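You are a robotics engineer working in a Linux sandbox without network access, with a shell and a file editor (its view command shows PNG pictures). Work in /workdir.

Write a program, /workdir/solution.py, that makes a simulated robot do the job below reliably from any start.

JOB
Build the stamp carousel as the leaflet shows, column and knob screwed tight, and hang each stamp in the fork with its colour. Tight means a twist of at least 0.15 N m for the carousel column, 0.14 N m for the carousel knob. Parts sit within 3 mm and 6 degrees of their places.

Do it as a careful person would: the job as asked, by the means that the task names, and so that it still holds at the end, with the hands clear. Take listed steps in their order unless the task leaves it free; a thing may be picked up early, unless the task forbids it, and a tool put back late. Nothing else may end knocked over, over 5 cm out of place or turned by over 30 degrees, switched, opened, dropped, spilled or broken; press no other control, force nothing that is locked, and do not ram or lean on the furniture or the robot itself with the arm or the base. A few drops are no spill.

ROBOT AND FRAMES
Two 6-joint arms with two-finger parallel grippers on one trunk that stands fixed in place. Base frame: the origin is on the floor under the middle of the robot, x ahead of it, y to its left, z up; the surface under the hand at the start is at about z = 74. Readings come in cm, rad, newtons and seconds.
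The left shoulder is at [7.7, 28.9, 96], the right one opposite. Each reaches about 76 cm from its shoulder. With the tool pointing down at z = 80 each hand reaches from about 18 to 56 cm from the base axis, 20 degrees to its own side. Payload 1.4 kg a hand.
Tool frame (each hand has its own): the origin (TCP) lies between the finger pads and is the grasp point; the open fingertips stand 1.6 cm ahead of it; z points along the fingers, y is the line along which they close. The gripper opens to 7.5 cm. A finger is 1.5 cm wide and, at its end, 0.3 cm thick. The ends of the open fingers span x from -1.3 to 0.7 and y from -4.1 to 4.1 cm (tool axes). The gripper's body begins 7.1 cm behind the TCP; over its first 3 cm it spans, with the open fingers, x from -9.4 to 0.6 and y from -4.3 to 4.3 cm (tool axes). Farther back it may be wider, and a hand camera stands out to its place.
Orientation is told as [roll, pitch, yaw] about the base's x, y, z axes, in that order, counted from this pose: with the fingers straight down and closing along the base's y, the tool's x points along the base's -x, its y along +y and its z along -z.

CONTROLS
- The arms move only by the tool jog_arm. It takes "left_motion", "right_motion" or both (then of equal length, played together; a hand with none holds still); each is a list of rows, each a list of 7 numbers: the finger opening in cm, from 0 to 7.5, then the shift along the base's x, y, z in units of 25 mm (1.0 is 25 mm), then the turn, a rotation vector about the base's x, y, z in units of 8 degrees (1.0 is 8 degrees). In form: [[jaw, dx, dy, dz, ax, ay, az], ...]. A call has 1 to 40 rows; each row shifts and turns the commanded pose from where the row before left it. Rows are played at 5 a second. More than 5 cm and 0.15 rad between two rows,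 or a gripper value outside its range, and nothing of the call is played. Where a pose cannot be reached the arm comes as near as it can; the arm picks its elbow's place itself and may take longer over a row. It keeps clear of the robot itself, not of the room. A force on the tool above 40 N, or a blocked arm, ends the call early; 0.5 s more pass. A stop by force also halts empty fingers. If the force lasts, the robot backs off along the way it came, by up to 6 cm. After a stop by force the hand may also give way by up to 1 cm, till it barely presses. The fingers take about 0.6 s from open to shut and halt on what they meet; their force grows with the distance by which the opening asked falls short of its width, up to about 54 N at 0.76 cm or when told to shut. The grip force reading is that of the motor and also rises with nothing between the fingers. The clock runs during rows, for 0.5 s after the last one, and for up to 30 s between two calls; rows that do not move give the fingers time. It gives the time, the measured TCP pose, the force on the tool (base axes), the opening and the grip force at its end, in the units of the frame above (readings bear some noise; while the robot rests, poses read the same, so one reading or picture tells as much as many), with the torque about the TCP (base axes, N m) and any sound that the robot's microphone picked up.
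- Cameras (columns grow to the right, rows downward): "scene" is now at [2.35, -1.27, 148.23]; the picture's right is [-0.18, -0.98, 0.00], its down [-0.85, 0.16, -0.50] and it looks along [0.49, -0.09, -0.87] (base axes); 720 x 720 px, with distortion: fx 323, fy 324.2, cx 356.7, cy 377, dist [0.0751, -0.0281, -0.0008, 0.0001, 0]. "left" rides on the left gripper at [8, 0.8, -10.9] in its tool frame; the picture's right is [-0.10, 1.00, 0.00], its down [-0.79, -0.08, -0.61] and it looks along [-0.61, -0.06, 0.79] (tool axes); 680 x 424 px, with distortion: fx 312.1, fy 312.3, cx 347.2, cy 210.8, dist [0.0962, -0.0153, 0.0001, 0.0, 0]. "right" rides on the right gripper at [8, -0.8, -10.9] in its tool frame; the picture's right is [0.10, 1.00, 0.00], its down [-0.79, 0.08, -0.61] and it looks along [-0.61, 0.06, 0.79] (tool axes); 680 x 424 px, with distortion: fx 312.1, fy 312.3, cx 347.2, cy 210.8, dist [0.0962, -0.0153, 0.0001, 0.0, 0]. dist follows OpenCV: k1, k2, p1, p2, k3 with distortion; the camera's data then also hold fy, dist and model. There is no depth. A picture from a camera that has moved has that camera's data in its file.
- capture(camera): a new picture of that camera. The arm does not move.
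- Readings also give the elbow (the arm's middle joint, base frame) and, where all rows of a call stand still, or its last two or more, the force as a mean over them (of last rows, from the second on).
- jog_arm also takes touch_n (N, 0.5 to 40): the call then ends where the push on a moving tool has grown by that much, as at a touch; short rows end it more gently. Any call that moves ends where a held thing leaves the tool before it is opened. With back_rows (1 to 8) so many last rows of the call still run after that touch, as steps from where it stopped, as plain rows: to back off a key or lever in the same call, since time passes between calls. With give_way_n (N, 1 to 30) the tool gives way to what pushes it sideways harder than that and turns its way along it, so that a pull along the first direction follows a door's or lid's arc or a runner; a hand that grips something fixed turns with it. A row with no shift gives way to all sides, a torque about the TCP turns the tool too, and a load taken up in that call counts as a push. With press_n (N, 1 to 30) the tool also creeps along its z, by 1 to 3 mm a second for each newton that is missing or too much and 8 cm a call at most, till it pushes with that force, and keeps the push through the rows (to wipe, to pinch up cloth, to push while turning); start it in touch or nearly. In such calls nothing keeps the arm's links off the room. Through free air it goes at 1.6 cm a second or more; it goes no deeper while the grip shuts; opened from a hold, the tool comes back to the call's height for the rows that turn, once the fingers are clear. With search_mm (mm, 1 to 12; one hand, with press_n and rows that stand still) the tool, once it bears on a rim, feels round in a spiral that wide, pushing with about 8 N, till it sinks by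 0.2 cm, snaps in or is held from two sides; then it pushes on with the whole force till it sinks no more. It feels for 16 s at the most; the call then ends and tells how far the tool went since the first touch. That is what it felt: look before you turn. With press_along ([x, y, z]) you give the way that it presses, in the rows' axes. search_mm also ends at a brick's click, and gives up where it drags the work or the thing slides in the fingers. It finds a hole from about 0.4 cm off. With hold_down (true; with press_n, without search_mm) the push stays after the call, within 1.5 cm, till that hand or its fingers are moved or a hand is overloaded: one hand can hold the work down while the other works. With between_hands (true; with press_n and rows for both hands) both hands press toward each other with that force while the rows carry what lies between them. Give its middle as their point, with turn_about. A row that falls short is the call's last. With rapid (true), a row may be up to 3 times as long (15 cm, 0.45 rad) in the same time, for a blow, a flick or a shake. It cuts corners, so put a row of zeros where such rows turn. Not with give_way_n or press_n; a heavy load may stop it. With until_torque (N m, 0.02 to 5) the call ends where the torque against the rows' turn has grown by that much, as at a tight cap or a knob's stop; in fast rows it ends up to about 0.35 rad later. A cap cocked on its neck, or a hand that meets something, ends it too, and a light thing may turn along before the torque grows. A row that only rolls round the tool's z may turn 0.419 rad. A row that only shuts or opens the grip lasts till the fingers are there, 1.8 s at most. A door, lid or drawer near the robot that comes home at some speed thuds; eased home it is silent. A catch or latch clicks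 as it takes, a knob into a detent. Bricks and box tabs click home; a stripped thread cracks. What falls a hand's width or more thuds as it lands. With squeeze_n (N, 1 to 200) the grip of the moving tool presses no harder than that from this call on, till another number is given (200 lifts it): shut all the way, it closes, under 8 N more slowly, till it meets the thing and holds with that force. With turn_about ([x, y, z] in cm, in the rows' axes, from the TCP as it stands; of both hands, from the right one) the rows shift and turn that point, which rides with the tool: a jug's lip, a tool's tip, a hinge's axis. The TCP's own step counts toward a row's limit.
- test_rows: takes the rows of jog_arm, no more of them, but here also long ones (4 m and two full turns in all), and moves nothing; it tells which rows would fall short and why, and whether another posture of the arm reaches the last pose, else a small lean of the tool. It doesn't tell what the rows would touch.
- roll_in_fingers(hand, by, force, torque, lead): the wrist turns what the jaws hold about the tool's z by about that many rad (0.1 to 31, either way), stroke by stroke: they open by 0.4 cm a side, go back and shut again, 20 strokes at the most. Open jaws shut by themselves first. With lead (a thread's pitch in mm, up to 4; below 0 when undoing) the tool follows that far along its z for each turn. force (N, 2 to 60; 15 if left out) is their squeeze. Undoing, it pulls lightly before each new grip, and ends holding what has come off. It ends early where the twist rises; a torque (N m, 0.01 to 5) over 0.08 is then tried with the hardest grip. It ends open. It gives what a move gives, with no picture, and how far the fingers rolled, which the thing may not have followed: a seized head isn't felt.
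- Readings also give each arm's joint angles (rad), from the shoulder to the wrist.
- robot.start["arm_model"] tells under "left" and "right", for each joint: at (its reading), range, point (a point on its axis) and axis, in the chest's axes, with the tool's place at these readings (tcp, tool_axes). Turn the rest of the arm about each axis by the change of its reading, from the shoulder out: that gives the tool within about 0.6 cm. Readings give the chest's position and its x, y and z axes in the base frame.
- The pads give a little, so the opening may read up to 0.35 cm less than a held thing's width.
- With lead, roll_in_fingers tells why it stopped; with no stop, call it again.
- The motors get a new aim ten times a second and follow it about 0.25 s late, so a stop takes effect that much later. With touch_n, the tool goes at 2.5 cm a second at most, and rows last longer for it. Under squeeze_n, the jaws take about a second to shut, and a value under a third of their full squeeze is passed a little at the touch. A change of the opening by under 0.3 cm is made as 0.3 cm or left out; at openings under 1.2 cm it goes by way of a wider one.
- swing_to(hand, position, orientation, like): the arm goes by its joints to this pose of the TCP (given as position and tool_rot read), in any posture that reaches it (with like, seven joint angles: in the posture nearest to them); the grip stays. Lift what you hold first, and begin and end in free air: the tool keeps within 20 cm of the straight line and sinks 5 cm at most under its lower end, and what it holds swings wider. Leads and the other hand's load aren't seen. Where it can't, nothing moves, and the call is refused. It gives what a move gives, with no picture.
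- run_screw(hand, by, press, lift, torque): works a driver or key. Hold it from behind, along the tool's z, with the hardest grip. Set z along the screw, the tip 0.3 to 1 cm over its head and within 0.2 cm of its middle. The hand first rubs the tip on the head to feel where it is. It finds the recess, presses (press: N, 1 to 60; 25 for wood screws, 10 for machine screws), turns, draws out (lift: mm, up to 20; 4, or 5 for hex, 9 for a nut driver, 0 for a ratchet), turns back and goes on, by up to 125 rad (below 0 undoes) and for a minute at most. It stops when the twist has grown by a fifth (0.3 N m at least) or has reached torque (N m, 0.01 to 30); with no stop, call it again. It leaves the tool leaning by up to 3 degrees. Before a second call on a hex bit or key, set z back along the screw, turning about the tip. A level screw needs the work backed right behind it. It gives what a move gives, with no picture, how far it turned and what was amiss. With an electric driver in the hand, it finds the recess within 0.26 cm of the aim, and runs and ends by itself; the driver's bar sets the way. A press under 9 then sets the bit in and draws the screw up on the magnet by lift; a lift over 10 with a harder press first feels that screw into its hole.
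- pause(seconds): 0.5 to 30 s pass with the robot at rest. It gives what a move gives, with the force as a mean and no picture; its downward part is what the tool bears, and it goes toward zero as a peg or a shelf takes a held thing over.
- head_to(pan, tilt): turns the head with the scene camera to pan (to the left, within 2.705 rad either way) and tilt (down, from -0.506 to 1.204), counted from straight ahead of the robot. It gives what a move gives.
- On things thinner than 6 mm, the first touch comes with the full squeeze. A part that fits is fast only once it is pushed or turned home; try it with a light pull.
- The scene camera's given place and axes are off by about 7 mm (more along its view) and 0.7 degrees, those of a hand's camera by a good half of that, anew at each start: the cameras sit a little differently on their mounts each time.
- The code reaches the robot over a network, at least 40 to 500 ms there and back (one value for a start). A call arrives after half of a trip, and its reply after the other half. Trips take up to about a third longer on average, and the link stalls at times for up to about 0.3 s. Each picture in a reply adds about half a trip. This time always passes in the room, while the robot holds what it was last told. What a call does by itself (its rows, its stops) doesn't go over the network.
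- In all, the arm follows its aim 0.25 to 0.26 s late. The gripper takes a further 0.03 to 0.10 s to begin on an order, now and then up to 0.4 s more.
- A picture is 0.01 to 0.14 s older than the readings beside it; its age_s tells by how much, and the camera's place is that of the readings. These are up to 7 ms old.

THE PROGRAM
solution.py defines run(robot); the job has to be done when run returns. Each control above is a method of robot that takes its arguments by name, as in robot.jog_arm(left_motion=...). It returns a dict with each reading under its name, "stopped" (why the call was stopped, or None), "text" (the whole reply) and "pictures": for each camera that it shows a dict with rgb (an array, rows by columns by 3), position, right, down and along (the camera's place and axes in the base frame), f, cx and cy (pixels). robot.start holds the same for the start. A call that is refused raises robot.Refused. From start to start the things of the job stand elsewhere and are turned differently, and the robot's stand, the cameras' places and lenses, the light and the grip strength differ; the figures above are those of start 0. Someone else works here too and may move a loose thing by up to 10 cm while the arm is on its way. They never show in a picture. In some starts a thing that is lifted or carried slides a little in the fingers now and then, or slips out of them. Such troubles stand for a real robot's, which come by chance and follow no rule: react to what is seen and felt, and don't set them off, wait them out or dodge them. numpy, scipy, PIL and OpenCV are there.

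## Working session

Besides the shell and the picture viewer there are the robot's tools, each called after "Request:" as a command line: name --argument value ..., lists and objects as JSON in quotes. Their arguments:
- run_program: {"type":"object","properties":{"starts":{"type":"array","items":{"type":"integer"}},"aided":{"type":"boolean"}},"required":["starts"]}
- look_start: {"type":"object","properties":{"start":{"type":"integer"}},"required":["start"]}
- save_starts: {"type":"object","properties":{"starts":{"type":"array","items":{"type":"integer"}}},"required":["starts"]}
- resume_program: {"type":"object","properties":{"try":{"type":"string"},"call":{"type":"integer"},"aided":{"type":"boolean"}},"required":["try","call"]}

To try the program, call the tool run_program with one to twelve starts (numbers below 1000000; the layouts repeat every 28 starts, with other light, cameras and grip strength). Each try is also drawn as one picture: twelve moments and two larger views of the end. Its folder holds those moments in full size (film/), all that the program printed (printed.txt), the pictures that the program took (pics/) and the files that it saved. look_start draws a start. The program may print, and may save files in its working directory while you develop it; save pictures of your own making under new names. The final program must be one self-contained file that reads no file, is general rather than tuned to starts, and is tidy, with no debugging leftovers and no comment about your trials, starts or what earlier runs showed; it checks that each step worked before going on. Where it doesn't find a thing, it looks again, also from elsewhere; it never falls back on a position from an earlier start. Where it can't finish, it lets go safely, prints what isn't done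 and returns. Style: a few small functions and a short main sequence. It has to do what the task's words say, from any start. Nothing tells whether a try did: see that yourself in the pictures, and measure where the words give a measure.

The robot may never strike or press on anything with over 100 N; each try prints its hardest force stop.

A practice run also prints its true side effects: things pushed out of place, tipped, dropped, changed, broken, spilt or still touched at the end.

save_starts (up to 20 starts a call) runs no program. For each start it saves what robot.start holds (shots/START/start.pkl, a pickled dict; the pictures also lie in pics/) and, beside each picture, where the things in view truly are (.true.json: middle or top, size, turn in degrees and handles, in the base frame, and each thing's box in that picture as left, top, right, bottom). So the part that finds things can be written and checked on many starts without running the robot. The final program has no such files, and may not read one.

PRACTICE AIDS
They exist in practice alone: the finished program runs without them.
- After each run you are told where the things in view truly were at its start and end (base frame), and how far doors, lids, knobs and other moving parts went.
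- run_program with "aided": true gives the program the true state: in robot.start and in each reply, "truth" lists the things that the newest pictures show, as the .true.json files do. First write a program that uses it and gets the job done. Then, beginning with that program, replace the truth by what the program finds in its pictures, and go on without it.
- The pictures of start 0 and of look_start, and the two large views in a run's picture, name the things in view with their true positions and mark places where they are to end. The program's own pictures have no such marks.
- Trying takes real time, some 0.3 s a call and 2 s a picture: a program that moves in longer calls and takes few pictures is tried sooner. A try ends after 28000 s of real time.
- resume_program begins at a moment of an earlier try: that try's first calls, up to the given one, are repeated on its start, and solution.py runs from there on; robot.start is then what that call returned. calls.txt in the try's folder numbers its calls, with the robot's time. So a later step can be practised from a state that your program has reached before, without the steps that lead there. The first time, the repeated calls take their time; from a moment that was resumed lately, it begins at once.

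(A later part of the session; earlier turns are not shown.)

```bash
cd /workdir; cat src/c_arm.py src/d_bench.py
```

```text
# ---------------------------------------------------------------- arms

JOINT_AXES = (Z, Y, Y, Y, Z, X)
JOINT_PLACES = [EYE, shift(2), shift(z=26.4), shift(24.5, 0, 6), shift(7.4), EYE]
JOINT_RANGE = np.array([[-1.9, -1.5, -1.15, -1.535, -1.535, -2.059], [1.9, 2.05, 1.45, 1.535, 1.535, 2.059]])
FLANGE = turn(Y, np.pi / 2) @ shift(4.4, 0, 16.63)
MASSES = {1: (1.5, (0, 0, 13.2)), 2: (1.0, (12.2, 0, 3)), 3: (.45, (3.7, 0, 3)), 4: (.4, (2, 0, 0)), 5: (.7, (8, 0, -1))}
STIFFNESS = np.array([80, 80, 80, 10, 10, 10])  # N m per rad
DOWN = turn(Y, np.pi)  # the tool with its fingers straight down
SLACK = np.array([.05, .05, .05, .002, .002, .002])  # what the arm's model leaves unexplained
WIDE = 7.5


class Setback(Exception):
    """A step has not worked."""


def chain(base, q, errors=(EYE,) * 6):
    frames = [base]
    for i, axis in enumerate(JOINT_AXES):
        frames.append(frames[-1] @ JOINT_PLACES[i] @ turn(axis, q[..., i]) @ errors[i])
    return frames[1:]


def joints_for(pose):
    """The joint angles of an ideal arm for a tool pose in its base's frame; NaN beyond its reach."""
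    wrist = pose @ inv(FLANGE)
    x, y, z = (wrist[..., i, 3] for i in range(3))
    azimuth = np.arctan2(y, x)
    wrist = turn(Z, -azimuth) @ wrist
    pitch = np.arctan2(-wrist[..., Z, X], wrist[..., X, X])
    wrist = turn(Y, -pitch) @ wrist
    out, up = np.hypot(x, y) - 2 - 7.4 * np.cos(pitch), z + 7.4 * np.sin(pitch)
    upper, fore = 26.4, np.hypot(24.5, 6)
    cosine = (out ** 2 + up ** 2 - upper ** 2 - fore ** 2) / (2 * upper * fore)
    bend = np.arccos(np.where(abs(cosine) < 1, cosine, np.nan))
    shoulder = np.arctan2(out, up) - np.arctan2(fore * np.sin(bend), upper + fore * cosine)
    elbow = bend + np.arctan2(6, 24.5) - np.pi / 2
    return np.stack([azimuth, shoulder, elbow, pitch - shoulder - elbow, np.arctan2(wrist[..., Y, X], wrist[..., X, X]),
                     np.arctan2(wrist[..., Z, Y], wrist[..., Z, Z])], -1)


def weight_torques(q, masses=MASSES):
    frames = chain(EYE, q)
    torques = np.zeros(q.shape)
    for link, (mass, centre) in masses.items():
        for i in range(1, link + 1):
            lever = apply(frames[link], [centre])[..., 0, :] - frames[i][..., :3, 3]
            torques[..., i] -= 0.0981 * mass * (np.cross(lever, UP) * frames[i][..., :3, JOINT_AXES[i]]).sum(-1)
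    return torques


def load_torques(q, load):
    return weight_torques(q, {5: (load / 9.81, FLANGE[:3, 3])})


def droop(q):
    """What play and sag add to the wrist's angles behind the motors."""
    torques = weight_torques(q) * [0, 0, 0, 1, 1, 0]
    return np.radians(0.2 * np.tanh(torques / 0.15) + 0.19 * torques)


def friction(q, load):
    """How far each joint trails its aim while it moves."""
    torques = abs(weight_torques(q) + load_torques(q, load))
    return np.radians([.62, .8, .6, 1.1, 1, .82] + torques * [0, .1, .09, .2, .2, 0])


def camera_pose(data):
    pose = shift(*data["position"])
    pose[:3, :3] = np.transpose([data["right"], data["down"], data["along"]])
    return twist(untwist(pose))


class Arm:
    def __init__(self, robot, belief, side):
        self.robot, self.side, self.sign = robot, side, 1 if side == "left" else -1
        self.base = Node(belief, None, shift(6, 30 * self.sign, 96), (1, 1, .8, .004, .012, .007))
        self.links = []
        for axis, spread, shape in zip(JOINT_AXES, (.001, .008, .008, .05, .05, .05), link_shapes()):
            self.links.append(Node(belief, (self.links or [self.base])[-1], EYE, np.eye(6)[3 + axis] * spread, shape))
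        self.tool = Node(belief, self.links[-1], FLANGE, SLACK)
        self.q = np.zeros(6)
        self.aim = self.read(robot.start)
        mount = inv(self.aim) @ camera_pose(robot.start["pictures"][side])
        self.camera = Node(belief, self.tool, mount, (.35, .25, .42, .004, .004, .004))
        self.jaw = WIDE
        self.load = 0.  # the newtons that the tool bears up; below zero it presses down
        self.bias = np.radians([0, .6, .22, .2, 0, 0])  # how far the joints rest from their aims

    def read(self, reply):
        self.gap = reply[self.side + "_finger_gap"]
        self.torque = reply[self.side + "_wrist_torque"][Z]
        self.tool.shape = hand_shape(round(self.gap, 1))
        roll, pitch, yaw = reply[self.side + "_tool_rot"]
        pose = shift(*reply[self.side + "_position"]) @ turn(Z, yaw) @ turn(Y, pitch) @ turn(X, roll) @ DOWN
        self.take_pose(pose)
        return pose

    def take_pose(self, pose):
        q = joints_for(inv(self.base.given) @ pose)
        if np.isfinite(q).all():
            keep = np.exp(-0.02 - 2 * norm(q - self.q))
            self.q = q
            self.tool.loosen(SLACK * np.sqrt(1 - keep ** 2), keep)
            self.base.loosen(SLACK * np.sqrt(1 - keep ** 2) / 3)
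            for link, place, axis, angle in zip(self.links, JOINT_PLACES, JOINT_AXES, q + droop(q)):
                link.given = place @ turn(axis, angle)

    def frames(self, q):
        """Where the six links and, last, the tool truly are at these joint readings."""
        frames = chain(self.base.pose, q + droop(q), [link.error for link in self.links])
        return frames + [frames[-1] @ self.tool.local]

    def solve(self, pose, margin=0.03):
        """The joint readings that truly bring the tool to the pose; NaN where there are none."""
        q = joints_for(inv(self.base.pose) @ pose @ inv(self.tool.error))
        q = q - droop(q) - [untwist(link.error)[3 + axis] for link, axis in zip(self.links, JOINT_AXES)]
        within = ((q > JOINT_RANGE[0] + margin) & (q < JOINT_RANGE[1] - margin)).all(-1, keepdims=True)
        return np.where(within, q, np.nan)

    def play(self, poses, **options):
        """Sends the aim through the poses."""
        rows = []
        for pose in poses:
            step = np.r_[(pose - self.aim)[:3, 3] / 2.5, untwist(pose @ inv(self.aim))[3:] / np.radians(8)]
            parts = 1 + int(max(norm(step[:3]) / 1.95, norm(step[3:]) / 1.06))
            rows += [[float(self.jaw), *(step / parts).tolist()]] * parts
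            self.aim = pose
        for first in range(0, len(rows), 40):
            reply = self.robot.jog_arm(**{self.side + "_motion": rows[first:first + 40]}, **options)
            pose = self.read(reply)
            if reply["stopped"]:
                self.aim = pose
                raise Setback(reply["stopped"])

    def steer(self, path):
        aims = np.clip(path - self.bias - load_torques(path, self.load) / STIFFNESS, *JOINT_RANGE)
        self.play(chain(self.base.given, aims)[-1] @ FLANGE)

    def drive(self, path, pace=4.0):
        """Follows the joint path at up to pace cm a row, leading each joint by its friction."""
        if not np.isfinite(path).all():
            raise Setback("out of reach")
        path = np.vstack([self.q, path])
        tool = self.frames(path)[-1]
        steps = untwist(inv(tool[:-1]) @ tool[1:])
        effort = np.r_[0, np.cumsum(np.maximum(norm(steps[:, :3], axis=1) / pace, norm(steps[:, 3:], axis=1) / .135))]
        count = np.arange(int(effort[-1]) + 3) + 1
        ramp = np.r_[0, np.cumsum(np.minimum(np.minimum(1.5 * count, count[::-1] ** 1.6 / 2), 3))]
        path = np.transpose([np.interp(ramp / ramp[-1] * effort[-1], effort, joint) for joint in path.T])
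        lead = np.tanh(np.diff(path, axis=0) / 1e-4) * friction(path[1:], self.load)
        self.steer(np.vstack([path[1:] + lead, path[-1] + lead[-1], path[-1]]))

    def straight(self, *poses, pace=1.5):
        path = [a @ twist(np.linspace(0, untwist(inv(a) @ b), 7)[1:]) for a, b in zip((self.tool.pose,) + poses, poses)]
        self.drive(self.solve(np.vstack(path), -0.05), pace)

    def settle(self, pose, tolerance):
        """Shakes the joints out of their friction till the tool rests at the pose."""
        q = self.solve(pose, -0.05)
        if not np.isfinite(q).all():
            raise Setback("out of reach")
        for _ in range(4):
            if norm((self.tool.pose - pose)[:3, 3] * [1, 1, .5]) < tolerance:
                break
            shake = np.outer([1.3, -1.25, 1.15, -1.05, .95, -.85, 0], np.where(q > self.q, 1, -1) * friction(q, self.load))
            self.steer(q + shake)
            self.bias += 0.6 * (self.q - q)

    def bear(self, load):
        """Stays where it is, with no other force on the tool than this load."""
        self.load = load
        self.steer(self.q[None])

    def grip(self, opening, squeeze=200):
        self.jaw = opening
        self.play([self.aim] * 2, squeeze_n=squeeze)

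    def posture(self, x, y, z, yaw, pitch):
        """Joint readings for a tool pose that is given as for the left arm."""
        return self.solve(shift(x, y * self.sign, z) @ turn(Z, np.radians(yaw) * self.sign)
                          @ turn(Y, -np.radians(pitch)) @ DOWN, -0.2)


# ---------------------------------------------------------------- keeping clear

HIT = 1000.0


class Surroundings:
    """Tells how near an arm and its load come to everything else."""

    def __init__(self, arm, opening=None):
        self.arm = arm
        nodes = [node for node in arm.base.belief.nodes if node.shape]
        self.others = cKDTree(np.vstack([apply(node.pose, node.shape.skin) for node in nodes
                                         if not node.rides_on(arm.base)]))
        self.hand = hand_shape(round(opening, 1)).skin if opening else arm.tool.shape.skin
        self.margins = np.r_[np.full(sum(len(link.shape.skin) for link in arm.links[2:4]), 2.),
                             0.25 + 0.08 * norm(self.hand, axis=1)]
        for node in nodes:
            if isinstance(node, Thing) and node.rides_on(arm.tool) and not opening:
                load = apply(inv(arm.tool.pose) @ node.pose, node.shape.skin[::1 + len(node.shape.skin) // 400])
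                self.hand, self.margins = np.vstack([self.hand, load]), np.r_[self.margins, np.full(len(load), .5)]

    def crowding(self, q, berth, lift=0.):
        """A cost for each set of joint readings: HIT or more for a collision, less for coming within the berth."""
        frames = self.arm.frames(q)
        points = np.concatenate([apply(frames[i], self.arm.links[i].shape.skin) for i in (2, 3)]
                                + [apply(frames[-1], self.hand)], axis=1) + lift * UP
        room = np.minimum(self.others.query(points, distance_upper_bound=2 + berth)[0], points[..., Z] - TABLE)
        room -= self.margins
        return ((1 - room / berth).clip(0) ** 2).sum(1) + HIT * (room < 0).sum(1)

    def rate(self, poses):
        """A cost for each tool pose, from its crowding and the arm's posture."""
        q = self.arm.solve(poses, 0.07)
        able = np.isfinite(q[..., 0])
        cost = np.full(able.shape, np.inf)
        if able.any():
            q = q[able]
            cost[able] = (0.3 * self.crowding(q, 1.0, 0.5) + 0.4 * (q[:, 4:] ** 2).sum(1)
                          + 3 * np.exp(-np.minimum(q - JOINT_RANGE[0], JOINT_RANGE[1] - q) / 0.12).sum(1))
        return np.where(cost < 0.3 * HIT, cost, np.inf)

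    def route(self, goal):
        """A joint path to the goal, by way of two points that a random search moves clear of everything."""
        def weigh(vias):
            stops = np.vstack([self.arm.q, vias, goal])
            lengths = norm(np.diff(stops, axis=0) * [40, 35, 25, 18, 15, 8], axis=1)
            path = np.vstack([np.linspace(a, b, int(length / 1.5) + 2)[1:]
                              for a, b, length in zip(stops, stops[1:], lengths)])
            crowding = self.crowding(path, 2.5)
            return lengths.sum() + crowding.sum(), crowding, vias, path

        ends = np.array([self.arm.q, goal])
        inside = JOINT_RANGE * 0.96
        best = min((weigh(np.clip(ends + np.array([0, -rise - fold, fold, rise, 0, 0]), *inside))
                    for rise, fold in [(0, 0), (.12, 0), (.25, 0), (.4, 0), (.1, .4), (.3, .5)]), key=lambda w: w[0])
        for attempt in range(200):
            clear = best[1].max() < max(best[1][0], best[1][-1]) + HIT / 2
            if clear and (attempt > 25 or best[1].sum() < 3 * (1 + best[1][0] + best[1][-1]) < HIT):
                return best[3]
            other = weigh(np.clip(best[2] + RANDOM.normal(size=(2, 6)) * RANDOM.choice([.04, .1, .25]), *inside))
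            best = min(best, other, key=lambda w: w[0])
        raise Setback("no clear way")


def travel(arm, goal, pace=4.0):
    if not np.isfinite(goal).all():
        raise Setback("out of reach")
    if norm(goal - arm.q) > 0.03:
        arm.drive(Surroundings(arm).route(goal), pace)


# ---------------------------------------------------------------- finding things

LOOKOUTS = [(27, 36, 97, -15, 0), (40, 25, 97, 3, 13), (36, 8, 96, -15, 10), (27, 22, 92, -50, -5), (38, 44, 94, 10, 0)]


def credit(thing, fit):
    """How well the fit bears the thing out: a half-hidden outline counts less, and so does a part on its side."""
    fallen = fit.pose is not None and tilt(fit.pose) > 0.6
    return fit.quality - 0.4 * max(0, 0.85 - fit.shown) - fallen * (0.04 if "stamp" in thing.name else 0.22)


class Bench:
    """The robot, and what it knows of the things on the table."""

    def __init__(self, robot):
        self.robot, self.belief = robot, Belief()
        self.left, self.right = self.arms = [Arm(robot, self.belief, side) for side in ("left", "right")]
        self.head = Node(self.belief, spread=(.45, .45, .7, .009, .009, .009))
        self.things = {name: Thing(self.belief, name, kind) for name, kind in catalogue().items()}

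    def capture(self, arm):
        """A picture from the arm's camera, or with no arm from the head's."""
        name = arm.side if arm else "scene"
        data = self.robot.capture(camera=name)["pictures"][name]
        if arm:
            arm.take_pose(camera_pose(data) @ inv(arm.camera.given))
        else:
            self.head.given = camera_pose(data)
        return Picture(data, arm.camera if arm else self.head)

    def track(self, node, picture):
        """Looks for the node where it should be and learns from it; gives the fit."""
        slope = self.belief.sensitivity(node, picture.camera)
        fit = picture.fit(node, node.shape, node.pose, slope @ self.belief.cov @ slope.T)
        if isinstance(node, Thing) and node.parent:  # a part that is held or mounted is hardly mistaken
            fit = fit._replace(quality=1.25 * fit.quality)
        if fit.quality > GOOD:
            self.belief.update(node, picture.camera, fit)
        return fit

    def ground(self, thing, pose):
        """The height at which the thing would rest there, and the spread of its pose."""
        if not thing.kind.width:
            return TABLE, [1.5, 2, .02, .002, .001, .05]
        if thing.name == "wheel":  # it may sit on its peg
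            return TABLE + 1, [.6, .6, .5, .04, .04, .08]
        board = self.things["board"]
        inward = (BOARD[:2] - abs((inv(board.pose) @ pose)[:2, 3])).min() if board.shape else -np.inf
        reach = norm(apply(pose, thing.kind.shape.skin)[:, :2] - pose[:2, 3], axis=1).max()
        if -reach - 0.5 < inward < 0.6:
            return TABLE + .4, [.5, .5, .25, .35 / reach, .35 / reach, .13]
        return TABLE + BOARD[Z] * (inward > 0), [.4, .4, *([.02, .003, .003] if tilt(pose) < 1 else [.08, .04, .04]), .13]

    def guesses(self, thing, picture, rests):
        """The most promising poses for the thing, with their spreads, from all over the table."""
        def laid(rest, point, height):
            pivot = apply(rest, [thing.pivot])[0]
            return shift(*(eye + (point - eye) * (height + pivot[Z] - eye[Z]) / (point[Z] - eye[Z]) - pivot)) @ rest

        eye = picture.camera.pose[:3, 3]
        alike = picture.likeness(thing.kind.paint[0][2])
        step = 0.25 if thing.kind.shape.ball[1] < 8 else 0.5
        points = grid(np.arange(19, 76 if thing.kind.width else 90, step), np.arange(-57, 57, step),
                      [TABLE + .3 + apply(rests[0], [thing.pivot])[0, Z]])
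        pixels = picture.project(EYE, points)
        points = points[(picture.lookup(cv2.dilate(alike, np.ones((15, 15)))[None], 0, pixels[:, None]) > 0.25)
                        & picture.inside(pixels) | (thing.name == "board")]
        points = points[picture.in_view(thing, EYE, points)]
        tiles = points[:, :2] // 7 @ [100, 1]
        ranked = []
        for tile in (points[tiles == number] for number in np.unique(tiles)):
            moves = picture.project(EYE, tile) - picture.project(EYE, [tile.mean(0)])
            scores = np.array([picture.promise(thing, laid(rest, tile.mean(0), TABLE + .3), moves, alike) for rest in rests])
            ranked.append((scores.max(), [(rests[i], tile[scores[i].argmax()]) for i in np.argsort(-scores.max(1))]))
        ranked.sort(key=lambda entry: -entry[0])
        least = 0.45 if thing.kind.paint[0][2] in PLAIN else 0.65
        for score, choices in ranked[:5]:
            for rest, point in (3 * choices)[:16 if thing.name == "wheel" else 3] if score > max(least, 0.8 * ranked[0][0]) else ():
                height, spread = self.ground(thing, laid(rest, point, TABLE + .3))
                yield laid(rest, point, height), spread

    def taken(self, thing, pose, claim):
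        """Whether the thing's twin is at that place, or another part with a better claim to it."""
        return any(norm(apply(other.pose, [other.pivot]) - apply(pose, [thing.pivot])) < 1.7
                   and (other.kind.paint == thing.kind.paint or other.credit > claim + 0.1)
                   for other in self.things.values() if other.shape and other.kind.width and other is not thing)

    def search(self, thing, picture):
        """Looks for the thing all over the picture; tells whether it fits somewhere better than where it was."""
        best, found = max(thing.credit + 0.04, GOOD), None
        for upright in (True, False):
            rests = [rest for rest in thing.kind.rests if (tilt(rest) < 1) == upright]
            for pose, spread in self.guesses(thing, picture, rests) if rests and best < 0.76 else ():
                fit = picture.fit(thing, thing.kind.shape, pose, thing.doubt(pose, spread))
                if credit(thing, fit) > best and not self.taken(thing, fit.pose, credit(thing, fit)):
                    best, found = credit(thing, fit), (fit.pose, spread)
        if found:
            thing.shape, thing.credit = thing.kind.shape, best
            thing.put(None, *found)
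            self.track(thing, picture)
        return bool(found)

    def look(self, arm, wanted=()):
        """Takes a picture and learns from all it shows; gives the things that it confirms."""
        picture = self.capture(arm)
        eye = picture.camera.pose[:3, 3]
        seen, missed = set(), set()
        for thing in sorted((thing for thing in self.things.values() if thing.shape),
                            key=lambda thing: (not thing.kind.width, norm(thing.pose[:3, 3] - eye) / thing.shape.skin[:, X].max())):
            fit = self.track(thing, picture)
            if fit.quality > GOOD:
                seen.add(thing)
            if fit.shown > 0.6:
                thing.credit = credit(thing, fit)
                if fit.quality < 0.45 and thing.kind.width:
                    missed.add(thing)
        for thing in self.things.values():
            if (thing in missed or thing in wanted and thing.credit < 0.75) and not thing.parent:
                if self.search(thing, picture):
                    seen.add(thing)
        return seen

    def other(self, arm):
        return self.right if arm is self.left else self.left

    def free_spot(self, thing, wish, room):
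        """A place on the table near the wished one with so much room around it."""
        clutter = np.vstack([apply(other.pose, other.shape.skin)[:, :2] for other in self.things.values()
                             if other.shape and other is not thing])
        spots = grid(np.arange(27, 42), np.arange(-40, 41))
        cost = norm(spots - wish, axis=1) + 2 * (room - cKDTree(clutter).query(spots)[0]).clip(0) ** 2
        return shift(*spots[cost.argmin()], TABLE)

    def hunt(self, thing):
        """Looks for the thing from one place after the other."""
        thing.shape, thing.parent, thing.credit = None, None, 0
        for lookout in LOOKOUTS:
            for arm in self.arms:
                self.park(self.other(arm))
                travel(arm, arm.posture(*lookout))
                for eye in (None, arm):
                    if thing in self.look(eye, [thing]):
                        return
        raise Setback("it is nowhere to be seen")

    def park(self, arm):
        travel(arm, arm.posture(*LOOKOUTS[0]))

    def survey(self):
        """Finds everything with the head's camera and calibrates both arms on it."""
        self.robot.head_to(pan=0, tilt=1.05)
        for arm in self.arms:
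            self.park(arm)
        self.look(None, self.things.values())
        for arm in self.arms:
            travel(arm, arm.posture(*LOOKOUTS[1]))
            self.track(arm.tool, self.capture(arm))
            self.look(arm, [thing for thing in self.things.values() if thing.kind.width or not thing.shape])
```

```bash
cd /workdir; cat src/e_job.py; cat dev/dbg.py; cat dev/build.sh; cat dev/state.py
```

```text
# ---------------------------------------------------------------- picking up and setting down

LEANS = np.radians(np.arange(-135, 136, 5))
SPINS = turn(Z, circle(36))
SLIDE = np.array([.1, .005, .1, .003, .03, .01])  # how far a thing may slide in the fingers unnoticed
BACK = shift(z=-4.5)  # from a grasp to where the hand waits before it

# ways: the poses that the thing is to pass through, a row for each choice; every: which of the spins it may have;
# lean: how far the fingers may lean from its axis.
Goal = namedtuple("Goal", "ways every lean", defaults=(1, np.pi))
Plan = namedtuple("Plan", "cost arm grasp goal")


def opening_for(thing):
    return thing.kind.width + 2.4


def grasps(thing):
    """Tool poses in the thing's frame, by lean and spin."""
    height = thing.kind.floor + 0.6 * (abs(np.cos(LEANS)) + abs(np.sin(LEANS)))
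    return SPINS @ (shift(z=height) @ turn(Y, -LEANS) @ DOWN @ shift(.1, 0, -1))[:, None]


def plan_for(arm, thing, goal):
    """The best grasp with which this arm can both take the thing and bring it to the goal."""
    around, choices = Surroundings(arm, opening_for(thing)), grasps(thing)[abs(LEANS) <= goal.lean]
    there = thing.pose @ choices
    cost = around.rate(np.array([there, there @ BACK, shift(z=3) @ there])).sum(0)
    able = np.isfinite(cost).any(1)
    if not able.any():
        return Plan(np.inf, arm, None, goal)
    choices = choices[able]
    ends = around.rate(goal.ways[:, :, None, None] @ choices).mean(1).min(0).reshape(len(choices), -1, goal.every)
    cost = cost[able] + 3 * np.tile(ends.min(1), ends.shape[1]) + 8 * (1 + choices[..., Z, Z])
    return Plan(cost.min(), arm, choices.reshape(-1, 4, 4)[cost.argmin()], goal)


def plan_pick(bench, thing, goal):
    """A plan for the goal, or else for a stop on the table from which the thing can be gripped better."""
    def stop(arm, rests):
        spot = bench.free_spot(thing, (30, 24 * arm.sign), 7)
        return Goal((spot @ np.array(rests))[:, None], 9 if len(rests) > 1 else 1)

    fallen = [rest for rest in thing.kind.rests if 1 < tilt(rest) < 2][::2]
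    plans = []
    for toll, rests in ((0, None), (40, [EYE]), (80, fallen)):
        if rests != [] and all(plan.cost > toll for plan in plans):
            plans += [plan._replace(cost=plan.cost + toll) for plan in
                      (plan_for(arm, thing, stop(arm, rests) if rests else goal) for arm in bench.arms)]
    best = min(plans, key=lambda plan: plan.cost)
    if best.cost == np.inf:
        raise Setback("no hand can get at it")
    return best


def pick(bench, thing, goal):
    """Lifts the thing; gives the plan that its grasp was chosen for."""
    for _ in range(5):
        plan, before = plan_pick(bench, thing, goal), thing.pose
        arm = plan.arm
        bench.park(bench.other(arm))
        arm.grip(opening_for(thing))
        travel(arm, arm.solve(before @ plan.grasp @ BACK))
        if thing not in bench.look(arm, [thing]):
            bench.hunt(thing)
        elif norm(untwist(inv(before) @ thing.pose) * [1, 1, 1, 5, 5, 5]) < 1.5:
            break
    else:
        raise Setback("it can't be made out from close by")
    arm.straight(thing.pose @ plan.grasp @ shift(z=-2.2), thing.pose @ plan.grasp)
    bench.look(arm)
    arm.settle(thing.pose @ plan.grasp, .12)
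    take(arm, thing)
    arm.load = thing.kind.weight
    arm.straight(shift(z=3) @ arm.tool.pose)
    check_hold(bench, arm, thing)
    return plan


def check_hold(bench, arm, thing):
    """Sees how the thing sits in the fingers, in which it may have slid."""
    for spread in (SLIDE, 8 * SLIDE):
        thing.loosen(spread)
        if thing in bench.look(arm):
            return
    raise Setback("it doesn't sit in the fingers as it should")


def take(arm, thing, squeeze=200):
    """Shuts the fingers, which draw the thing's axis into the plane between them."""
    arm.grip(0, squeeze)
    if not -.45 < arm.gap - thing.kind.width < .25:
        raise Setback("the fingers missed it")
    held = inv(arm.tool.pose) @ thing.pose
    held = shift(z=1) @ twist(np.r_[0, 0, 0, np.cross(held[:3, Z], unit(held[:3, Z] * [1, 0, 1]))]) @ shift(z=-1) @ held
    thing.put(arm.tool, arm.tool.pose @ shift(y=-held[Y, 3]) @ held, (.1, .03, .08, .01, .02, .03))


def best_way(arm, thing, goal):
    """The goal's way and spin that suit the grasp best."""
    ways = (goal.ways[:, None] @ SPINS[::goal.every, None]).reshape(-1, *goal.ways.shape[1:])
    cost = Surroundings(arm, opening_for(thing)).rate(ways @ inv(thing.local)).sum(1)
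    if cost.min() == np.inf:
        raise Setback("it sits badly in the fingers")
    return ways[cost.argmin()]


def let_go(arm, thing, support, pose, spread):
    arm.bear(0)
    arm.grip(opening_for(thing))
    thing.put(support, pose, spread)
    arm.straight(arm.tool.pose @ BACK)


def set_down(bench, arm, thing, goal):
    place = best_way(arm, thing, goal)[-1]
    travel(arm, arm.solve(shift(z=2.5) @ place @ inv(thing.local)))
    check_hold(bench, arm, thing)
    arm.settle(shift(z=1) @ place @ inv(thing.local), .2)
    arm.straight(shift(z=-.2) @ place @ inv(thing.local), pace=.4)
    let_go(arm, thing, None, place, (.4, .4, .02, .003, .003, .1))
    bench.look(arm, [thing])


def fetch(bench, thing, goal):
    """Gives the arm that holds the thing in a way that suits the goal."""
    for _ in range(4):
        plan = pick(bench, thing, goal)
        if plan.goal is goal:
            return plan.arm
        set_down(bench, plan.arm, thing, plan.goal)
    raise Setback("no grasp suits its place")


def set_foot(bench, foot):
    goal = Goal(bench.free_spot(foot, (30, -3), 12)[None, None])
    set_down(bench, fetch(bench, foot, goal), foot, goal)


# ---------------------------------------------------------------- putting together

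NUDGE = (.1, .1, 0, 0, 0, 0)  # how far the foot may have slid on the table
PLAY = (.03, .03, .15, .01, .01, .1)  # how loosely a part sits on its base
# For each part: what it goes on, at which height on that it meets it, and at which it ends.
SEATS = {"column": ("foot", STUD, BOSS),
         "first collar": ("column", COLUMN, SHOULDER),
         "wheel": ("column", COLUMN, SHOULDER + COLLAR),
         "second collar": ("column", COLUMN, SHOULDER + COLLAR + HUB),
         "knob": ("column", COLUMN, SPINDLE)}
THREAD = 0.5  # how far over its seat a screwed part takes the thread
TIGHT = 0.25  # N m as read: the twist that is asked for, the wrist's friction and some to spare


def over(part, base, height, x=0., y=0.):
    """The tool pose that holds the part on the base's axis at that height."""
    now = inv(base.pose) @ part.pose
    return base.pose @ shift(x, y, height) @ turn(Z, np.arctan2(now[Y, X], now[X, X])) @ inv(part.local)


def place_on(part, base):
    return (inv(base.pose) @ part.pose)[:3, 3]


def watch(bench, arm):
    """Brings the idle hand's camera to where it sees the carousel from the side."""
    poses = (shift(*bench.things["foot"].pose[:2, 3], TABLE + 17) @ turn(Z, -arm.sign * np.radians([90, 100, 80, 110, 70]))
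             @ shift(-19) @ turn(Y, -np.radians(42)) @ DOWN)
    travel(arm, arm.solve(poses[Surroundings(arm).rate(poses).argmin()]))


def line_up(bench, arm, part, base, height):
    """Holds the part right over its base, as both hands' cameras see it."""
    for attempt in range(5):
        check_hold(bench, arm, part)
        if base not in bench.look(bench.other(arm)):
            raise Setback(f"the {base.name} isn't where it was")
        if attempt and norm(place_on(part, base)[:2]) < .07:
            break
        arm.settle(over(part, base, height), .06)


def sink(arm, part, base, height):
    """Lowers the part along the axis; where it catches, feels round for the way with a light push."""
    arm.straight(over(part, base, height - .15), pace=.3)
    for radius in (.15, .3, .4):
        reached = place_on(part, base)[Z]
        if reached < height + .25:
            break
        ring = np.arange(0, 4 * np.pi, .4)
        reach = radius * np.sin(ring / 4)
        arm.load -= 2
        arm.drive(arm.solve(over(part, base, reached - .4, reach * np.cos(ring), reach * np.sin(ring)), -.05), .1)
        arm.load += 2
    if place_on(part, base)[Z] > height + .25:
        raise Setback("it doesn't go on")


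def swivel(arm, axis, start, way, angle=4.4):
    """Turns the tool from the start about the axis, clockwise or back, by the angle or as far as the wrist goes."""
    path = arm.solve(axis @ turn(Z, -way * np.arange(0, angle, .05)) @ inv(axis) @ start, -.1)
    arm.drive(path[:max(1, np.cumprod(way * path[:, 5] < 1.9).sum())])


def bring(bench, part, screwed):
    """Gives the arm that holds the part lined up over its base."""
    name, mouth, seat = SEATS[part.name]
    base = bench.things[name]
    goal = Goal((base.pose @ shift(z=[mouth + 2, seat]))[None], 1, 0 if screwed else np.pi)
    arm = fetch(bench, part, goal)
    travel(arm, arm.solve(best_way(arm, part, goal)[0] @ inv(part.local)))
    watch(bench, bench.other(arm))
    if screwed:
        swivel(arm, base.pose, arm.tool.pose, -1)
    bench.things["foot"].loosen(NUDGE)
    line_up(bench, arm, part, base, mouth + .6)
    return arm, base, mouth, seat


def check_seat(bench, arm, part, base, seat):
    seen = bench.look(bench.other(arm)) | bench.look(arm)
    if part not in seen or norm(place_on(part, base) - seat * UP) > .25:
        raise Setback("it isn't in its place")


def slip_on(bench, part):
    arm, base, mouth, seat = bring(bench, part, screwed=False)
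    for height in (mouth - .6, SPINDLE - .7, seat):
        sink(arm, part, base, height)
    let_go(arm, part, base, over(part, base, seat) @ part.local, PLAY)
    check_seat(bench, arm, part, base, seat)


def screw_on(bench, part):
    """Turns the part down stroke by stroke, with a squeeze that slips before the thread can take harm."""
    arm, base, mouth, seat = bring(bench, part, screwed=True)
    sink(arm, part, base, seat + THREAD)
    depth = inv(part.local)[Z, 3]
    squeeze = 14
    arm.grip(0, squeeze)
    for _ in range(45):
        arm.load = -2
        swivel(arm, base.pose, over(part, base, place_on(part, base)[Z]), 1, 1.4)
        if arm.torque > TIGHT:
            break
        squeeze += 4 * (arm.torque > TIGHT / 2)
        if arm.q[5] > 1.6 or arm.torque > TIGHT / 2:
            start = over(part, base, place_on(part, base)[Z])
            arm.bear(0)
            arm.grip(opening_for(part))
            part.put(base, start @ part.local, PLAY)
            swivel(arm, base.pose, start, -1)
            bench.things["foot"].loosen(NUDGE)
            bench.look(arm)
            bench.look(bench.other(arm))
            hand = inv(part.pose) @ arm.tool.pose
            arm.settle(part.pose @ shift(*depth * UP - hand[:3, 3]) @ hand, .25)
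            take(arm, part, squeeze)
    else:
        raise Setback("it doesn't get tight")
    let_go(arm, part, base, over(part, base, seat) @ part.local, PLAY)
    bench.things["foot"].loosen(NUDGE)
    check_seat(bench, arm, part, base, seat)


def fork_for(bench, stamp, radius=FORK, rise=0.):
    angle = STAMP_COLOURS.index(stamp.name.split()[0]) * np.pi / 4
    return bench.things["wheel"].pose @ turn(Z, angle) @ shift(radius, 0, PLATE - CHIN + rise)


def hang(bench, stamp):
    def goal():
        return Goal(fork_for(bench, stamp, np.array([MOUTH + 2.3, FORK]), .8)[None], 9)

    def held_at(radius, rise):
        return fork_for(bench, stamp, radius, rise) @ spin @ inv(stamp.local)

    def look():
        wheel.loosen((.02, .02, 0, .02, .02, .08))
        check_hold(bench, arm, stamp)

    wheel, first = bench.things["wheel"], goal()
    arm = fetch(bench, stamp, first)
    spin = inv(goal().ways[0, 0]) @ best_way(arm, stamp, goal())[0]
    travel(arm, arm.solve(held_at(MOUTH + 2.3, .8)))
    look()
    arm.settle(held_at(MOUTH + 1, .8), .15)
    arm.straight(held_at(FORK, .8), pace=.4)
    look()
    arm.settle(held_at(FORK, .4), .1)
    arm.straight(held_at(FORK, 0), pace=.3)
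    let_go(arm, stamp, wheel, held_at(FORK, 0) @ stamp.local, (.2, .2, .1, .03, .03, .1))
    wheel.loosen((.02, .02, 0, .02, .02, .08))
    if stamp not in bench.look(arm) or norm((stamp.pose - fork_for(bench, stamp))[:3] @ [0, 0, CHIN, 1]) > .25:
        raise Setback("it isn't in its place")


def run(robot):
    bench = Bench(robot)
    bench.survey()
    steps = [(set_foot, "foot"), (screw_on, "column"), (slip_on, "first collar"), (slip_on, "wheel"),
             (slip_on, "second collar"), (screw_on, "knob")] + [(hang, colour + " stamp") for colour in STAMP_COLOURS]
    for step, name in steps:
        if not bench.things[name].shape:
            bench.hunt(bench.things[name])
        try:
            step(bench, bench.things[name])
        except Setback as setback:
            if "in its place" not in str(setback):
                raise


# ================================================================ DEBUG
import pickle, time, traceback
np.set_printoptions(precision=2, suppress=True, linewidth=170)
LOG=[]; DBG={}; SNAP=('set_foot','screw_on','slip_on','hang')
class Spy:
    def __init__(s,robot):
        s._r=robot; s.start=robot.start; s.Refused=robot.Refused; s.t=0; s.n=0; s.rec('start',{},robot.start)
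    def rec(s,name,k,r):
        e=dict(r); e['pictures']={c:dict(p,rgb=cv2.imencode('.png',p['rgb'])[1]) for c,p in (r.get('pictures') or {}).items()}
        LOG.append(dict(name=name,args=k,reply=e)); s.t=r.get('time_s',s.t); DBG['t']=s.t; DBG['n']=len(LOG)-1
        if r.get('stopped'): say('STOPPED',r['stopped'])
        x=r['text'].split('head pan, tilt')[-1].split('\n',1)[1:] if 'head pan' in r['text'] and name!='start' else ''
        if x and not r.get('stopped'): say('TEXT',x[0][:200])
    def __getattr__(s,name):
        def f(**k): r=getattr(s._r,name)(**k); s.rec(name,k,r); return r
        return f
def say(*a): print('[%d %.0fs]'%(DBG.get('n',0),DBG.get('t',0)),*a,flush=True)
def short(n): return {'first collar':'c1','second collar':'c2'}.get(n,n.split()[0])
def wrap(cls,name,after):
    old=getattr(cls,name)
    def f(self,*a,**k): r=old(self,*a,**k); after(self,r,*a,**k); return r
    setattr(cls,name,f)
def _track(b,fit,node,pic):
    if fit.shown: DBG.setdefault('fits',[]).append((short(node.name or 'hand'),round(float(fit.quality),2),round(float(fit.shown),1)))
def _look(b,seen,arm,wanted=(),*a,**k):
    cam=arm.camera if arm else b.head; e=[e for e in LOG if e['name']=='capture'][-1]
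    e['est']=dict(cam=cam.pose,fits=DBG.pop('fits',[]),wanted=[t.name for t in wanted],things={n:(t.pose,bool(t.parent)) for n,t in b.things.items() if t.shape},arms={a.side:([l.pose for l in a.links],a.tool.pose,a.gap) for a in b.arms})
def _search(b,r,thing,pic,*a,**k): DBG.setdefault('fits',[]).append(('SEARCH',short(thing.name),r))
def _drive(a,r,path,*x,**k): LOG[-1]['drive']=(a.side,np.array(path)[-1],a.q,a.bias.copy(),np.array(path)[-2:])
def _steer(a,r,path,*x,**k): LOG[-1]['steer']=(a.side,path,a.q,a.bias.copy())
wrap(Bench,'track',_track); wrap(Bench,'look',_look); wrap(Bench,'search',_search); wrap(Arm,'drive',_drive); wrap(Arm,'steer',_steer)
def snap():
    b=DBG.get('bench')
    if b is None: return
    N=b.belief.nodes
    LOG[-1]['snap']=pickle.dumps(dict(cov=b.belief.cov,nodes=[(N.index(n.parent) if n.parent else None,n.given,n.error,bool(n.shape),getattr(n,'credit',0)) for n in N],arms=[{k:getattr(a,k) for k in('aim','bias','q','jaw','load','gap')} for a in b.arms]))
def restore(robot):
    import base64,zlib
    S,pics=pickle.loads(zlib.decompress(base64.b64decode(STATE))); S=pickle.loads(S)
    robot.start=dict(robot.pause(seconds=.5),pictures=pics); b=Bench(robot); N=b.belief.nodes; b.belief.cov=S['cov']
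    for n,(p,g,e,sh,c) in zip(N,S['nodes']):
        n.parent=None if p is None else N[p]; n.given=g; n.error=e
        if isinstance(n,Thing): n.shape=n.kind.shape if sh else None; n.credit=c
    for a,d in zip(b.arms,S['arms']): a.__dict__.update(d)
    return b
wrap(Bench,'__init__',lambda b,r,*a: DBG.update(bench=b))
def trace(name):
    old=globals()[name]
    def f(*a,**k):
        d=[short(x.name) if isinstance(x,Thing) else x.side for x in a if isinstance(x,(Thing,Arm))]; say('>',name,*d); name in SNAP and snap()
        try: return old(*a,**k)
        except Setback as e: say('!',name,*d,e); raise
    globals()[name]=f
for _n in 'set_foot screw_on slip_on hang set_down recover'.split():
    if _n in globals(): trace(_n)
_run=run
def run(robot):
    t=time.time(); c=time.process_time()
    try: _run(Spy(robot))
    except Exception: print(traceback.format_exc())
    snap(); pickle.dump(LOG,open('log.pkl','wb')); say('real',int(time.time()-t),'cpu',int(time.process_time()-c),'pics',sum(e['name']=='capture' for e in LOG))
def tr(*names):
    e=[e for e in LOG if e['name']=='capture'][-1]; return ' '.join('%s %s y%d t%d'%(n,t['centre'],t['yaw'],t['tilt']) for n in names for t in e['reply'].get('truth',[]) if n in t['name'])
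#!/bin/sh
cd /workdir; cat src/a_geo.py src/b_see.py src/c_arm.py src/d_bench.py src/e_job.py > dev/sol.py
if [ "$1" = final ]; then cp dev/sol.py solution.py; else cat dev/sol.py $1 dev/dbg.py > solution.py; fi
python3 -c "import ast;ast.parse(open('/workdir/solution.py').read())"; wc -l dev/sol.py
# state.py run call : append the saved Bench state of that call to solution.py (use restore(robot) in the experiment)
from util import *
import base64,zlib
L=load(sys.argv[1]); print([i for i,e in enumerate(L) if 'snap' in e])
pics={c:{k:v for k,v in p.items() if k!='rgb'} for c,p in L[0]['reply']['pictures'].items()}
open('/workdir/solution.py','a').write('STATE=%r\n'%base64.b64encode(zlib.compress(pickle.dumps((L[int(sys.argv[2])]['snap'],pics)))))
```

```bash
cd /workdir; ls runs/015_start0 runs/015_start0/film; cat runs/015_start0/printed.txt | tail -60; cat dev/lg.py dev/vw.py dev/pl.py dev/util.py dev/st.py
```

```text
runs/015_start0:
calls.txt
film
film.png
log.pkl
pics
printed.txt
solution.py

runs/015_start0/film:
00_0s.png
01_47s.png
02_85s.png
03_112s.png
04_167s.png
05_248s.png
06_348s.png
07_484s.png
08_673s.png
09_797s.png
10_932s.png
11_1058s.png
[10 28s] > set_foot foot
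[22 57s] > set_down right foot
[30 71s] > screw_on column
[133 317s] > slip_on c1
[176 399s] > slip_on wheel
[215 468s] > slip_on c2
[244 524s] > screw_on knob
[384 871s] > hang red
[395 898s] > set_down left red
[432 970s] ! hang red it isn't in its place
[432 970s] > hang orange
[445 999s] > set_down right orange
[475 1057s] ! hang orange it doesn't sit in the fingers as it should
Traceback (most recent call last):
  File "solution.py", line 1320, in run
    try: _run(Spy(robot))
         ~~~~^^^^^^^^^^^^
  File "solution.py", line 1256, in run
    step(bench, bench.things[name])
    ~~~~^^^^^^^^^^^^^^^^^^^^^^^^^^^
  File "solution.py", line 1312, in f
    try: return old(*a,**k)
                ~~~^^^^^^^^
  File "solution.py", line 1238, in hang
    look()
    ~~~~^^
  File "solution.py", line 1229, in look
    check_hold(bench, arm, stamp)
    ~~~~~~~~~~^^^^^^^^^^^^^^^^^^^
  File "solution.py", line 1036, in check_hold
    raise Setback("it doesn't sit in the fingers as it should")
<run_path>.Setback: it doesn't sit in the fingers as it should

[475 1057s] real 1568 cpu 75 pics 133
# lg.py run [from [to]] : one line per call
from util import *
L=load(sys.argv[1]); a=int(sys.argv[2]) if len(sys.argv)>2 else 0; b=int(sys.argv[3]) if len(sys.argv)>3 else len(L)
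only=sys.argv[4] if len(sys.argv)>4 else ''
for i in range(len(L))[a:b]:
    e=L[i]; r=e['reply']
    if e['name']=='capture':
        if only=='m': continue
        s=''
        if 'est' in e:
            s=' '.join('%s:%s'%(f[0][:4],'%.2f/%.1f'%f[1:] if f[0]!='SEARCH' else '%s=%d'%f[1:]) for f in e['est']['fits']).replace('0.','.')
        if only not in('','l','m'):
            s=' '.join(x for x in s.split() if any(o[:4] in x or o=='collar' and x[0]=='c' and x[1] in '12' for o in only.split(',')))
            for o in only.split(','):
                for n,(P,_) in e.get('est',{}).get('things',{}).items():
                    c=[t for t in r.get('truth',[]) if key(t['name'])==key(n.replace('stamp','handled'))]
                    if o in n and c:
                        t=min(c,key=lambda t:norm(centre(n,P)-t['centre'])); s+=' |%s %s t%d e%s t%.0f'%(n[:3],str(t['centre']).replace(' ',''),t['tilt'],str((centre(n,P)-t['centre']).round(2).tolist()).replace(' ','').replace('0.','.'),np.degrees(tilt(P)))
                        if n=='wheel' or 'stamp' in n: s+=' y%d/%d'%(t['yaw'],(np.degrees(np.arctan2(P[1,0],P[0,0]))-t['yaw']+45)%90-45)
        print(i,'LOOK',e['args']['camera'][0],s)
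    elif 'left_position' in r and only!='l':
        sd='left' if 'left_motion' in e['args'] or e['args'].get('hand')=='left' else 'right'; rows=e['args'].get(sd+'_motion',[])
        x=''
        if 'steer' in e: x=' qerr %s'%np.degrees(e['steer'][2]-e['steer'][1][-1]).round(1)
        print(i,'%.0fs'%r['time_s'],sd[0],len(rows),'%.1f,%.1f,%.1f'%tuple(r[sd+'_position']),'g%.1f'%r[sd+'_finger_gap'],'F%d,%d,%d'%tuple(np.round(r[sd+'_ft_force'])),'T%.2f'%r[sd+'_wrist_torque'][2],x if only=='m' else '',r.get('stopped') or '',r.get('sound') or '')
# vw.py run cols size idx[:thing[:span]] ... : pictures with the program's estimates drawn in
from util import *
L=load(sys.argv[1]); cols=int(sys.argv[2]); S=int(sys.argv[3]); b=Bench(Still(0)); ims=[]
for a in sys.argv[4:]:
    a=a.split(':'); e=L[int(a[0])]; c=e['args']['camera']; est=e['est']; b.head.given=est['cam']
    for arm in b.arms:
        for l in arm.links: l.shape=None
        arm.tool.parent=None; arm.tool.given=est['arms'][arm.side][1]; arm.tool.shape=hand_shape(round(est['arms'][arm.side][2],1)); arm.camera.given=inv(arm.tool.given)@est['cam']
    for n,t in b.things.items():
        t.shape=t.kind.shape if n in est['things'] else None
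        if t.shape: t.given=est['things'][n][0]
    cam={'scene':b.head,'left':b.left.camera,'right':b.right.camera}[c]
    pic=Picture(dec(e['reply'])['pictures'][c],cam)
    if len(a)>1:
        t=[t for n,t in b.things.items() if a[1] in n][0]; span=float(a[2]) if len(a)>2 else 8; p=[[0,0,float(a[3])]] if len(a)>3 else [t.shape.ball[0]]
        u=pic.project(t.pose,p)[0]; k=S/(span*pic.focal[0]/norm(apply(t.pose,p)[0]-cam.pose[:3,3]))
    else: u=pic.size/2; k=S/pic.size[0]
    H=S if len(a)>1 or any(':' in x for x in sys.argv[4:]) else S*424//680
    M=np.array([[k,0,S/2-u[0]*k],[0,k,H/2-u[1]*k]])
    im=(cv2.warpAffine(pic.rgb,M,(S,H),flags=cv2.INTER_CUBIC)[:,:,::-1].clip(0,1)**.75*255).astype(np.uint8).copy()
    for t in list(b.things.values())+([cam.parent] if cam.parent else []):
        if t.shape:
            for v in pic.project(t.pose,pic.outline(t,t.shape,t.pose)[0][:,0]): cv2.circle(im,tuple((M@[*v,1]).round().astype(int).tolist()),0 if k<2 else 1,(0,255,0) if t.name else (0,0,255),-1)
    cv2.putText(im,a[0]+' '+c,(2,12),0,.45,(0,0,255)); ims.append(im)
while len(ims)%cols: ims.append(ims[0]*0)
cv2.imwrite('/workdir/view/a.png',np.vstack([np.hstack(ims[i:i+cols]) for i in range(0,len(ims),cols)]))
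from util import *
for s in sys.argv[1:]:
    L=load(f'009_start{s}'); tp=Tape(L); b=Bench(tp); I=[i for i,e in enumerate(L) if e['name']=='capture']
    for j in (0,2,7): b.look(tp.seek(b,I[j]),[t for t in b.things.values() if j==0 or t.kind.width or not t.shape])
    for a in b.arms: a.take_pose(chain(a.base.given,a.posture(*LOOKOUTS[0]))[-1]@FLANGE)
    T=b.things; spot=b.free_spot(T['foot'],(30,-3),12); print('start',s,spot[:3,3], b.left.posture(34,19,90,-100,40))
    G={'foot':Goal(spot[None,None]),'column':Goal((spot@shift(z=[5,2.2]))[None],1,0),'first collar':Goal((spot@shift(z=[17,10]))[None]),'second collar':Goal((spot@shift(z=[17,13.5]))[None]),'wheel':Goal((spot@shift(z=[17,11.3]))[None]),'knob':Goal((spot@shift(z=[17,14.8]))[None],1,0)}
    for n,t in T.items():
        if not t.kind.width or not t.shape: continue
        sg=np.sign(t.pose[1,3]); g=G.get(n) or Goal((spot@shift(0,[sg*10,sg*6.5],7))[None],9)
        t0=time.time()
        try:
            p=plan_pick(b,t,g); print('  ',n,t.pose[:2,3],round(np.degrees(tilt(t.pose))),p.arm.side,'%.1f'%p.cost,'lean %.0f'%(180-np.degrees(tilt(p.grasp))),p.goal is g,np.degrees(p.arm.solve(t.pose@p.grasp)).round(),'%.1fs'%(time.time()-t0))
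        except Setback as e: print('  ',n,t.pose[:3,3],t.pose[:3,2],e)
import sys,pickle,json,glob,time; sys.path.insert(0,'/workdir/dev')
from sol import *
import sol
np.set_printoptions(precision=2,suppress=True,linewidth=190)
K=catalogue(); sol.catalogue=lambda: K
def key(n):
    if 'leaflet' in n: return 'leaflet'
    if 'collar' in n: return 'collar'
    if 'handled' in n: return n.split()[0]+' stamp'
    for k in('board','foot','wheel','column','knob'):
        if k in n: return k
def truth(s,cams=('scene','left','right')):
    T={}
    for c in cams:
        d=json.load(open(f'/workdir/shots/{s}/pics/000_{c}.true.json'))
        for t in (d if isinstance(d,list) else d['things']): T[t['name']+str(t['centre'][0])]=t
    return list(T.values())
MID={'board':.3,'foot':1.7,'wheel':1.1,'column':6.8,'knob':1.0,'collar':.6,'stamp':3.2}
def centre(name,pose): return apply(pose,[[8,0,13.3] if name=='leaflet' else [0,0,MID[name.split()[-1]]]])[0]
def overlay(pic,nodes,k=1):
    im=cv2.resize((pic.rgb[:,:,::-1]**.8*255).astype(np.uint8),None,fx=k,fy=k,interpolation=cv2.INTER_CUBIC)
    for n in nodes:
        if not n.shape: continue
        P=pic.outline(n,n.shape,n.pose)[0][:,0] if isinstance(n,Thing) or n is pic.camera.parent else n.shape.skin
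        for u in pic.project(n.pose,P):
            if pic.inside(u): cv2.circle(im,(int((u[0]+.5)*k),int((u[1]+.5)*k)),0 if k<2 else 1,(0,255,0) if isinstance(n,Thing) else (0,0,255),-1)
    return im
class Still:
    def __init__(s,n): s.start=pickle.load(open(f'/workdir/shots/{n}/start.pkl','rb'))
    def capture(s,camera): return s.start
def load(run):
    L=pickle.load(open(glob.glob(f'/workdir/runs/{run}/log.pkl')[0],'rb'))
    return L
def dec(r): return dict(r,pictures={c:dict(p,rgb=cv2.imdecode(p['rgb'],1)) for c,p in r['pictures'].items()})
class Tape:
    def __init__(s,L): s.L=L; s.start=dec(L[0]['reply']); s.i=0
    def seek(s,b,i):
        s.i=i; r=[e['reply'] for e in s.L[:i] if 'left_position' in e['reply']][-1]
        for a in b.arms: a.read(r)
        return {'left':b.left,'right':b.right,'scene':None}[s.L[i]['args']['camera']]
    def capture(s,camera): return dec(s.L[s.i]['reply'])
def errors(b,T,tol=1.0):
    out=[];E={}
    for n,th in b.things.items():
        c=[t for t in T if key(t['name'])==(n if 'collar' not in n else 'collar')]
        if not th.shape: out.append(n.split()[0]+':MISS'); continue
        if not c: continue
        t=min(c,key=lambda t:norm(centre(n,th.pose)-t['centre']))
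        dy=(np.degrees(np.arctan2(th.pose[1,0],th.pose[0,0]))-t['yaw']+45)%90-45 if 'stamp' in n and t['tilt']<40 else (np.degrees(np.arctan2(th.pose[1,0],th.pose[0,0]))-t['yaw']+180)%360-180 if n=='wheel' else 0
        E[n]=(centre(n,th.pose)-t['centre']+[0,0,.9*(n=='board')],np.degrees(tilt(th.pose))-t['tilt'],dy)
    m=np.median([e[0] for e in E.values()],0)*[1,1,0]
    for n,(e,dt,dy) in E.items():
        if norm(e-m)>tol*(1+2*(n=='leaflet')) or abs(dt)>10 or abs(dy)>10: out.append(f'{n.split()[0]}:{norm(e-m):.1f}/{dt:.0f}/{dy:.0f}')
    return ' '.join(out)
from util import *
for run in sys.argv[1:]:
    L=load(run); R={}
    prev={}
    for e in L:
        if 'steer' not in e: continue
        sd,path,q,bias=e['steer']; k='drive' if 'drive' in e else 'dither' if len(path)==7 else None
        if k:
            T=chain(EYE,np.array([q,path[-1]]))[-1]@FLANGE; s=np.sign(path[0]-path[-1]) if k=='dither' else np.sign(path[-2]-path[-1])
            R.setdefault((k,sd),[]).append(np.r_[np.degrees(q-path[-1]+bias),np.degrees(q-path[-1])*s,(T[0]-T[1])[:3,3],np.degrees(prev.get(sd,q)-path[-1])*s,np.degrees(bias)])
        prev[sd]=q
    for k,v in sorted(R.items()):
        v=np.array(v); print(run,k,len(v),'\n  q-aim mean',v[:,:6].mean(0),'sd',v[:,:6].std(0),'\n  overshoot mean',v[:,6:12].mean(0),'sd',v[:,6:12].std(0),'\n  xyz rms',np.sqrt((v[:,12:15]**2).mean(0)),'before',v[:,15:21].mean(0) if k[0]=='dither' else '','bias sd',v[:,21:].std(0))
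```

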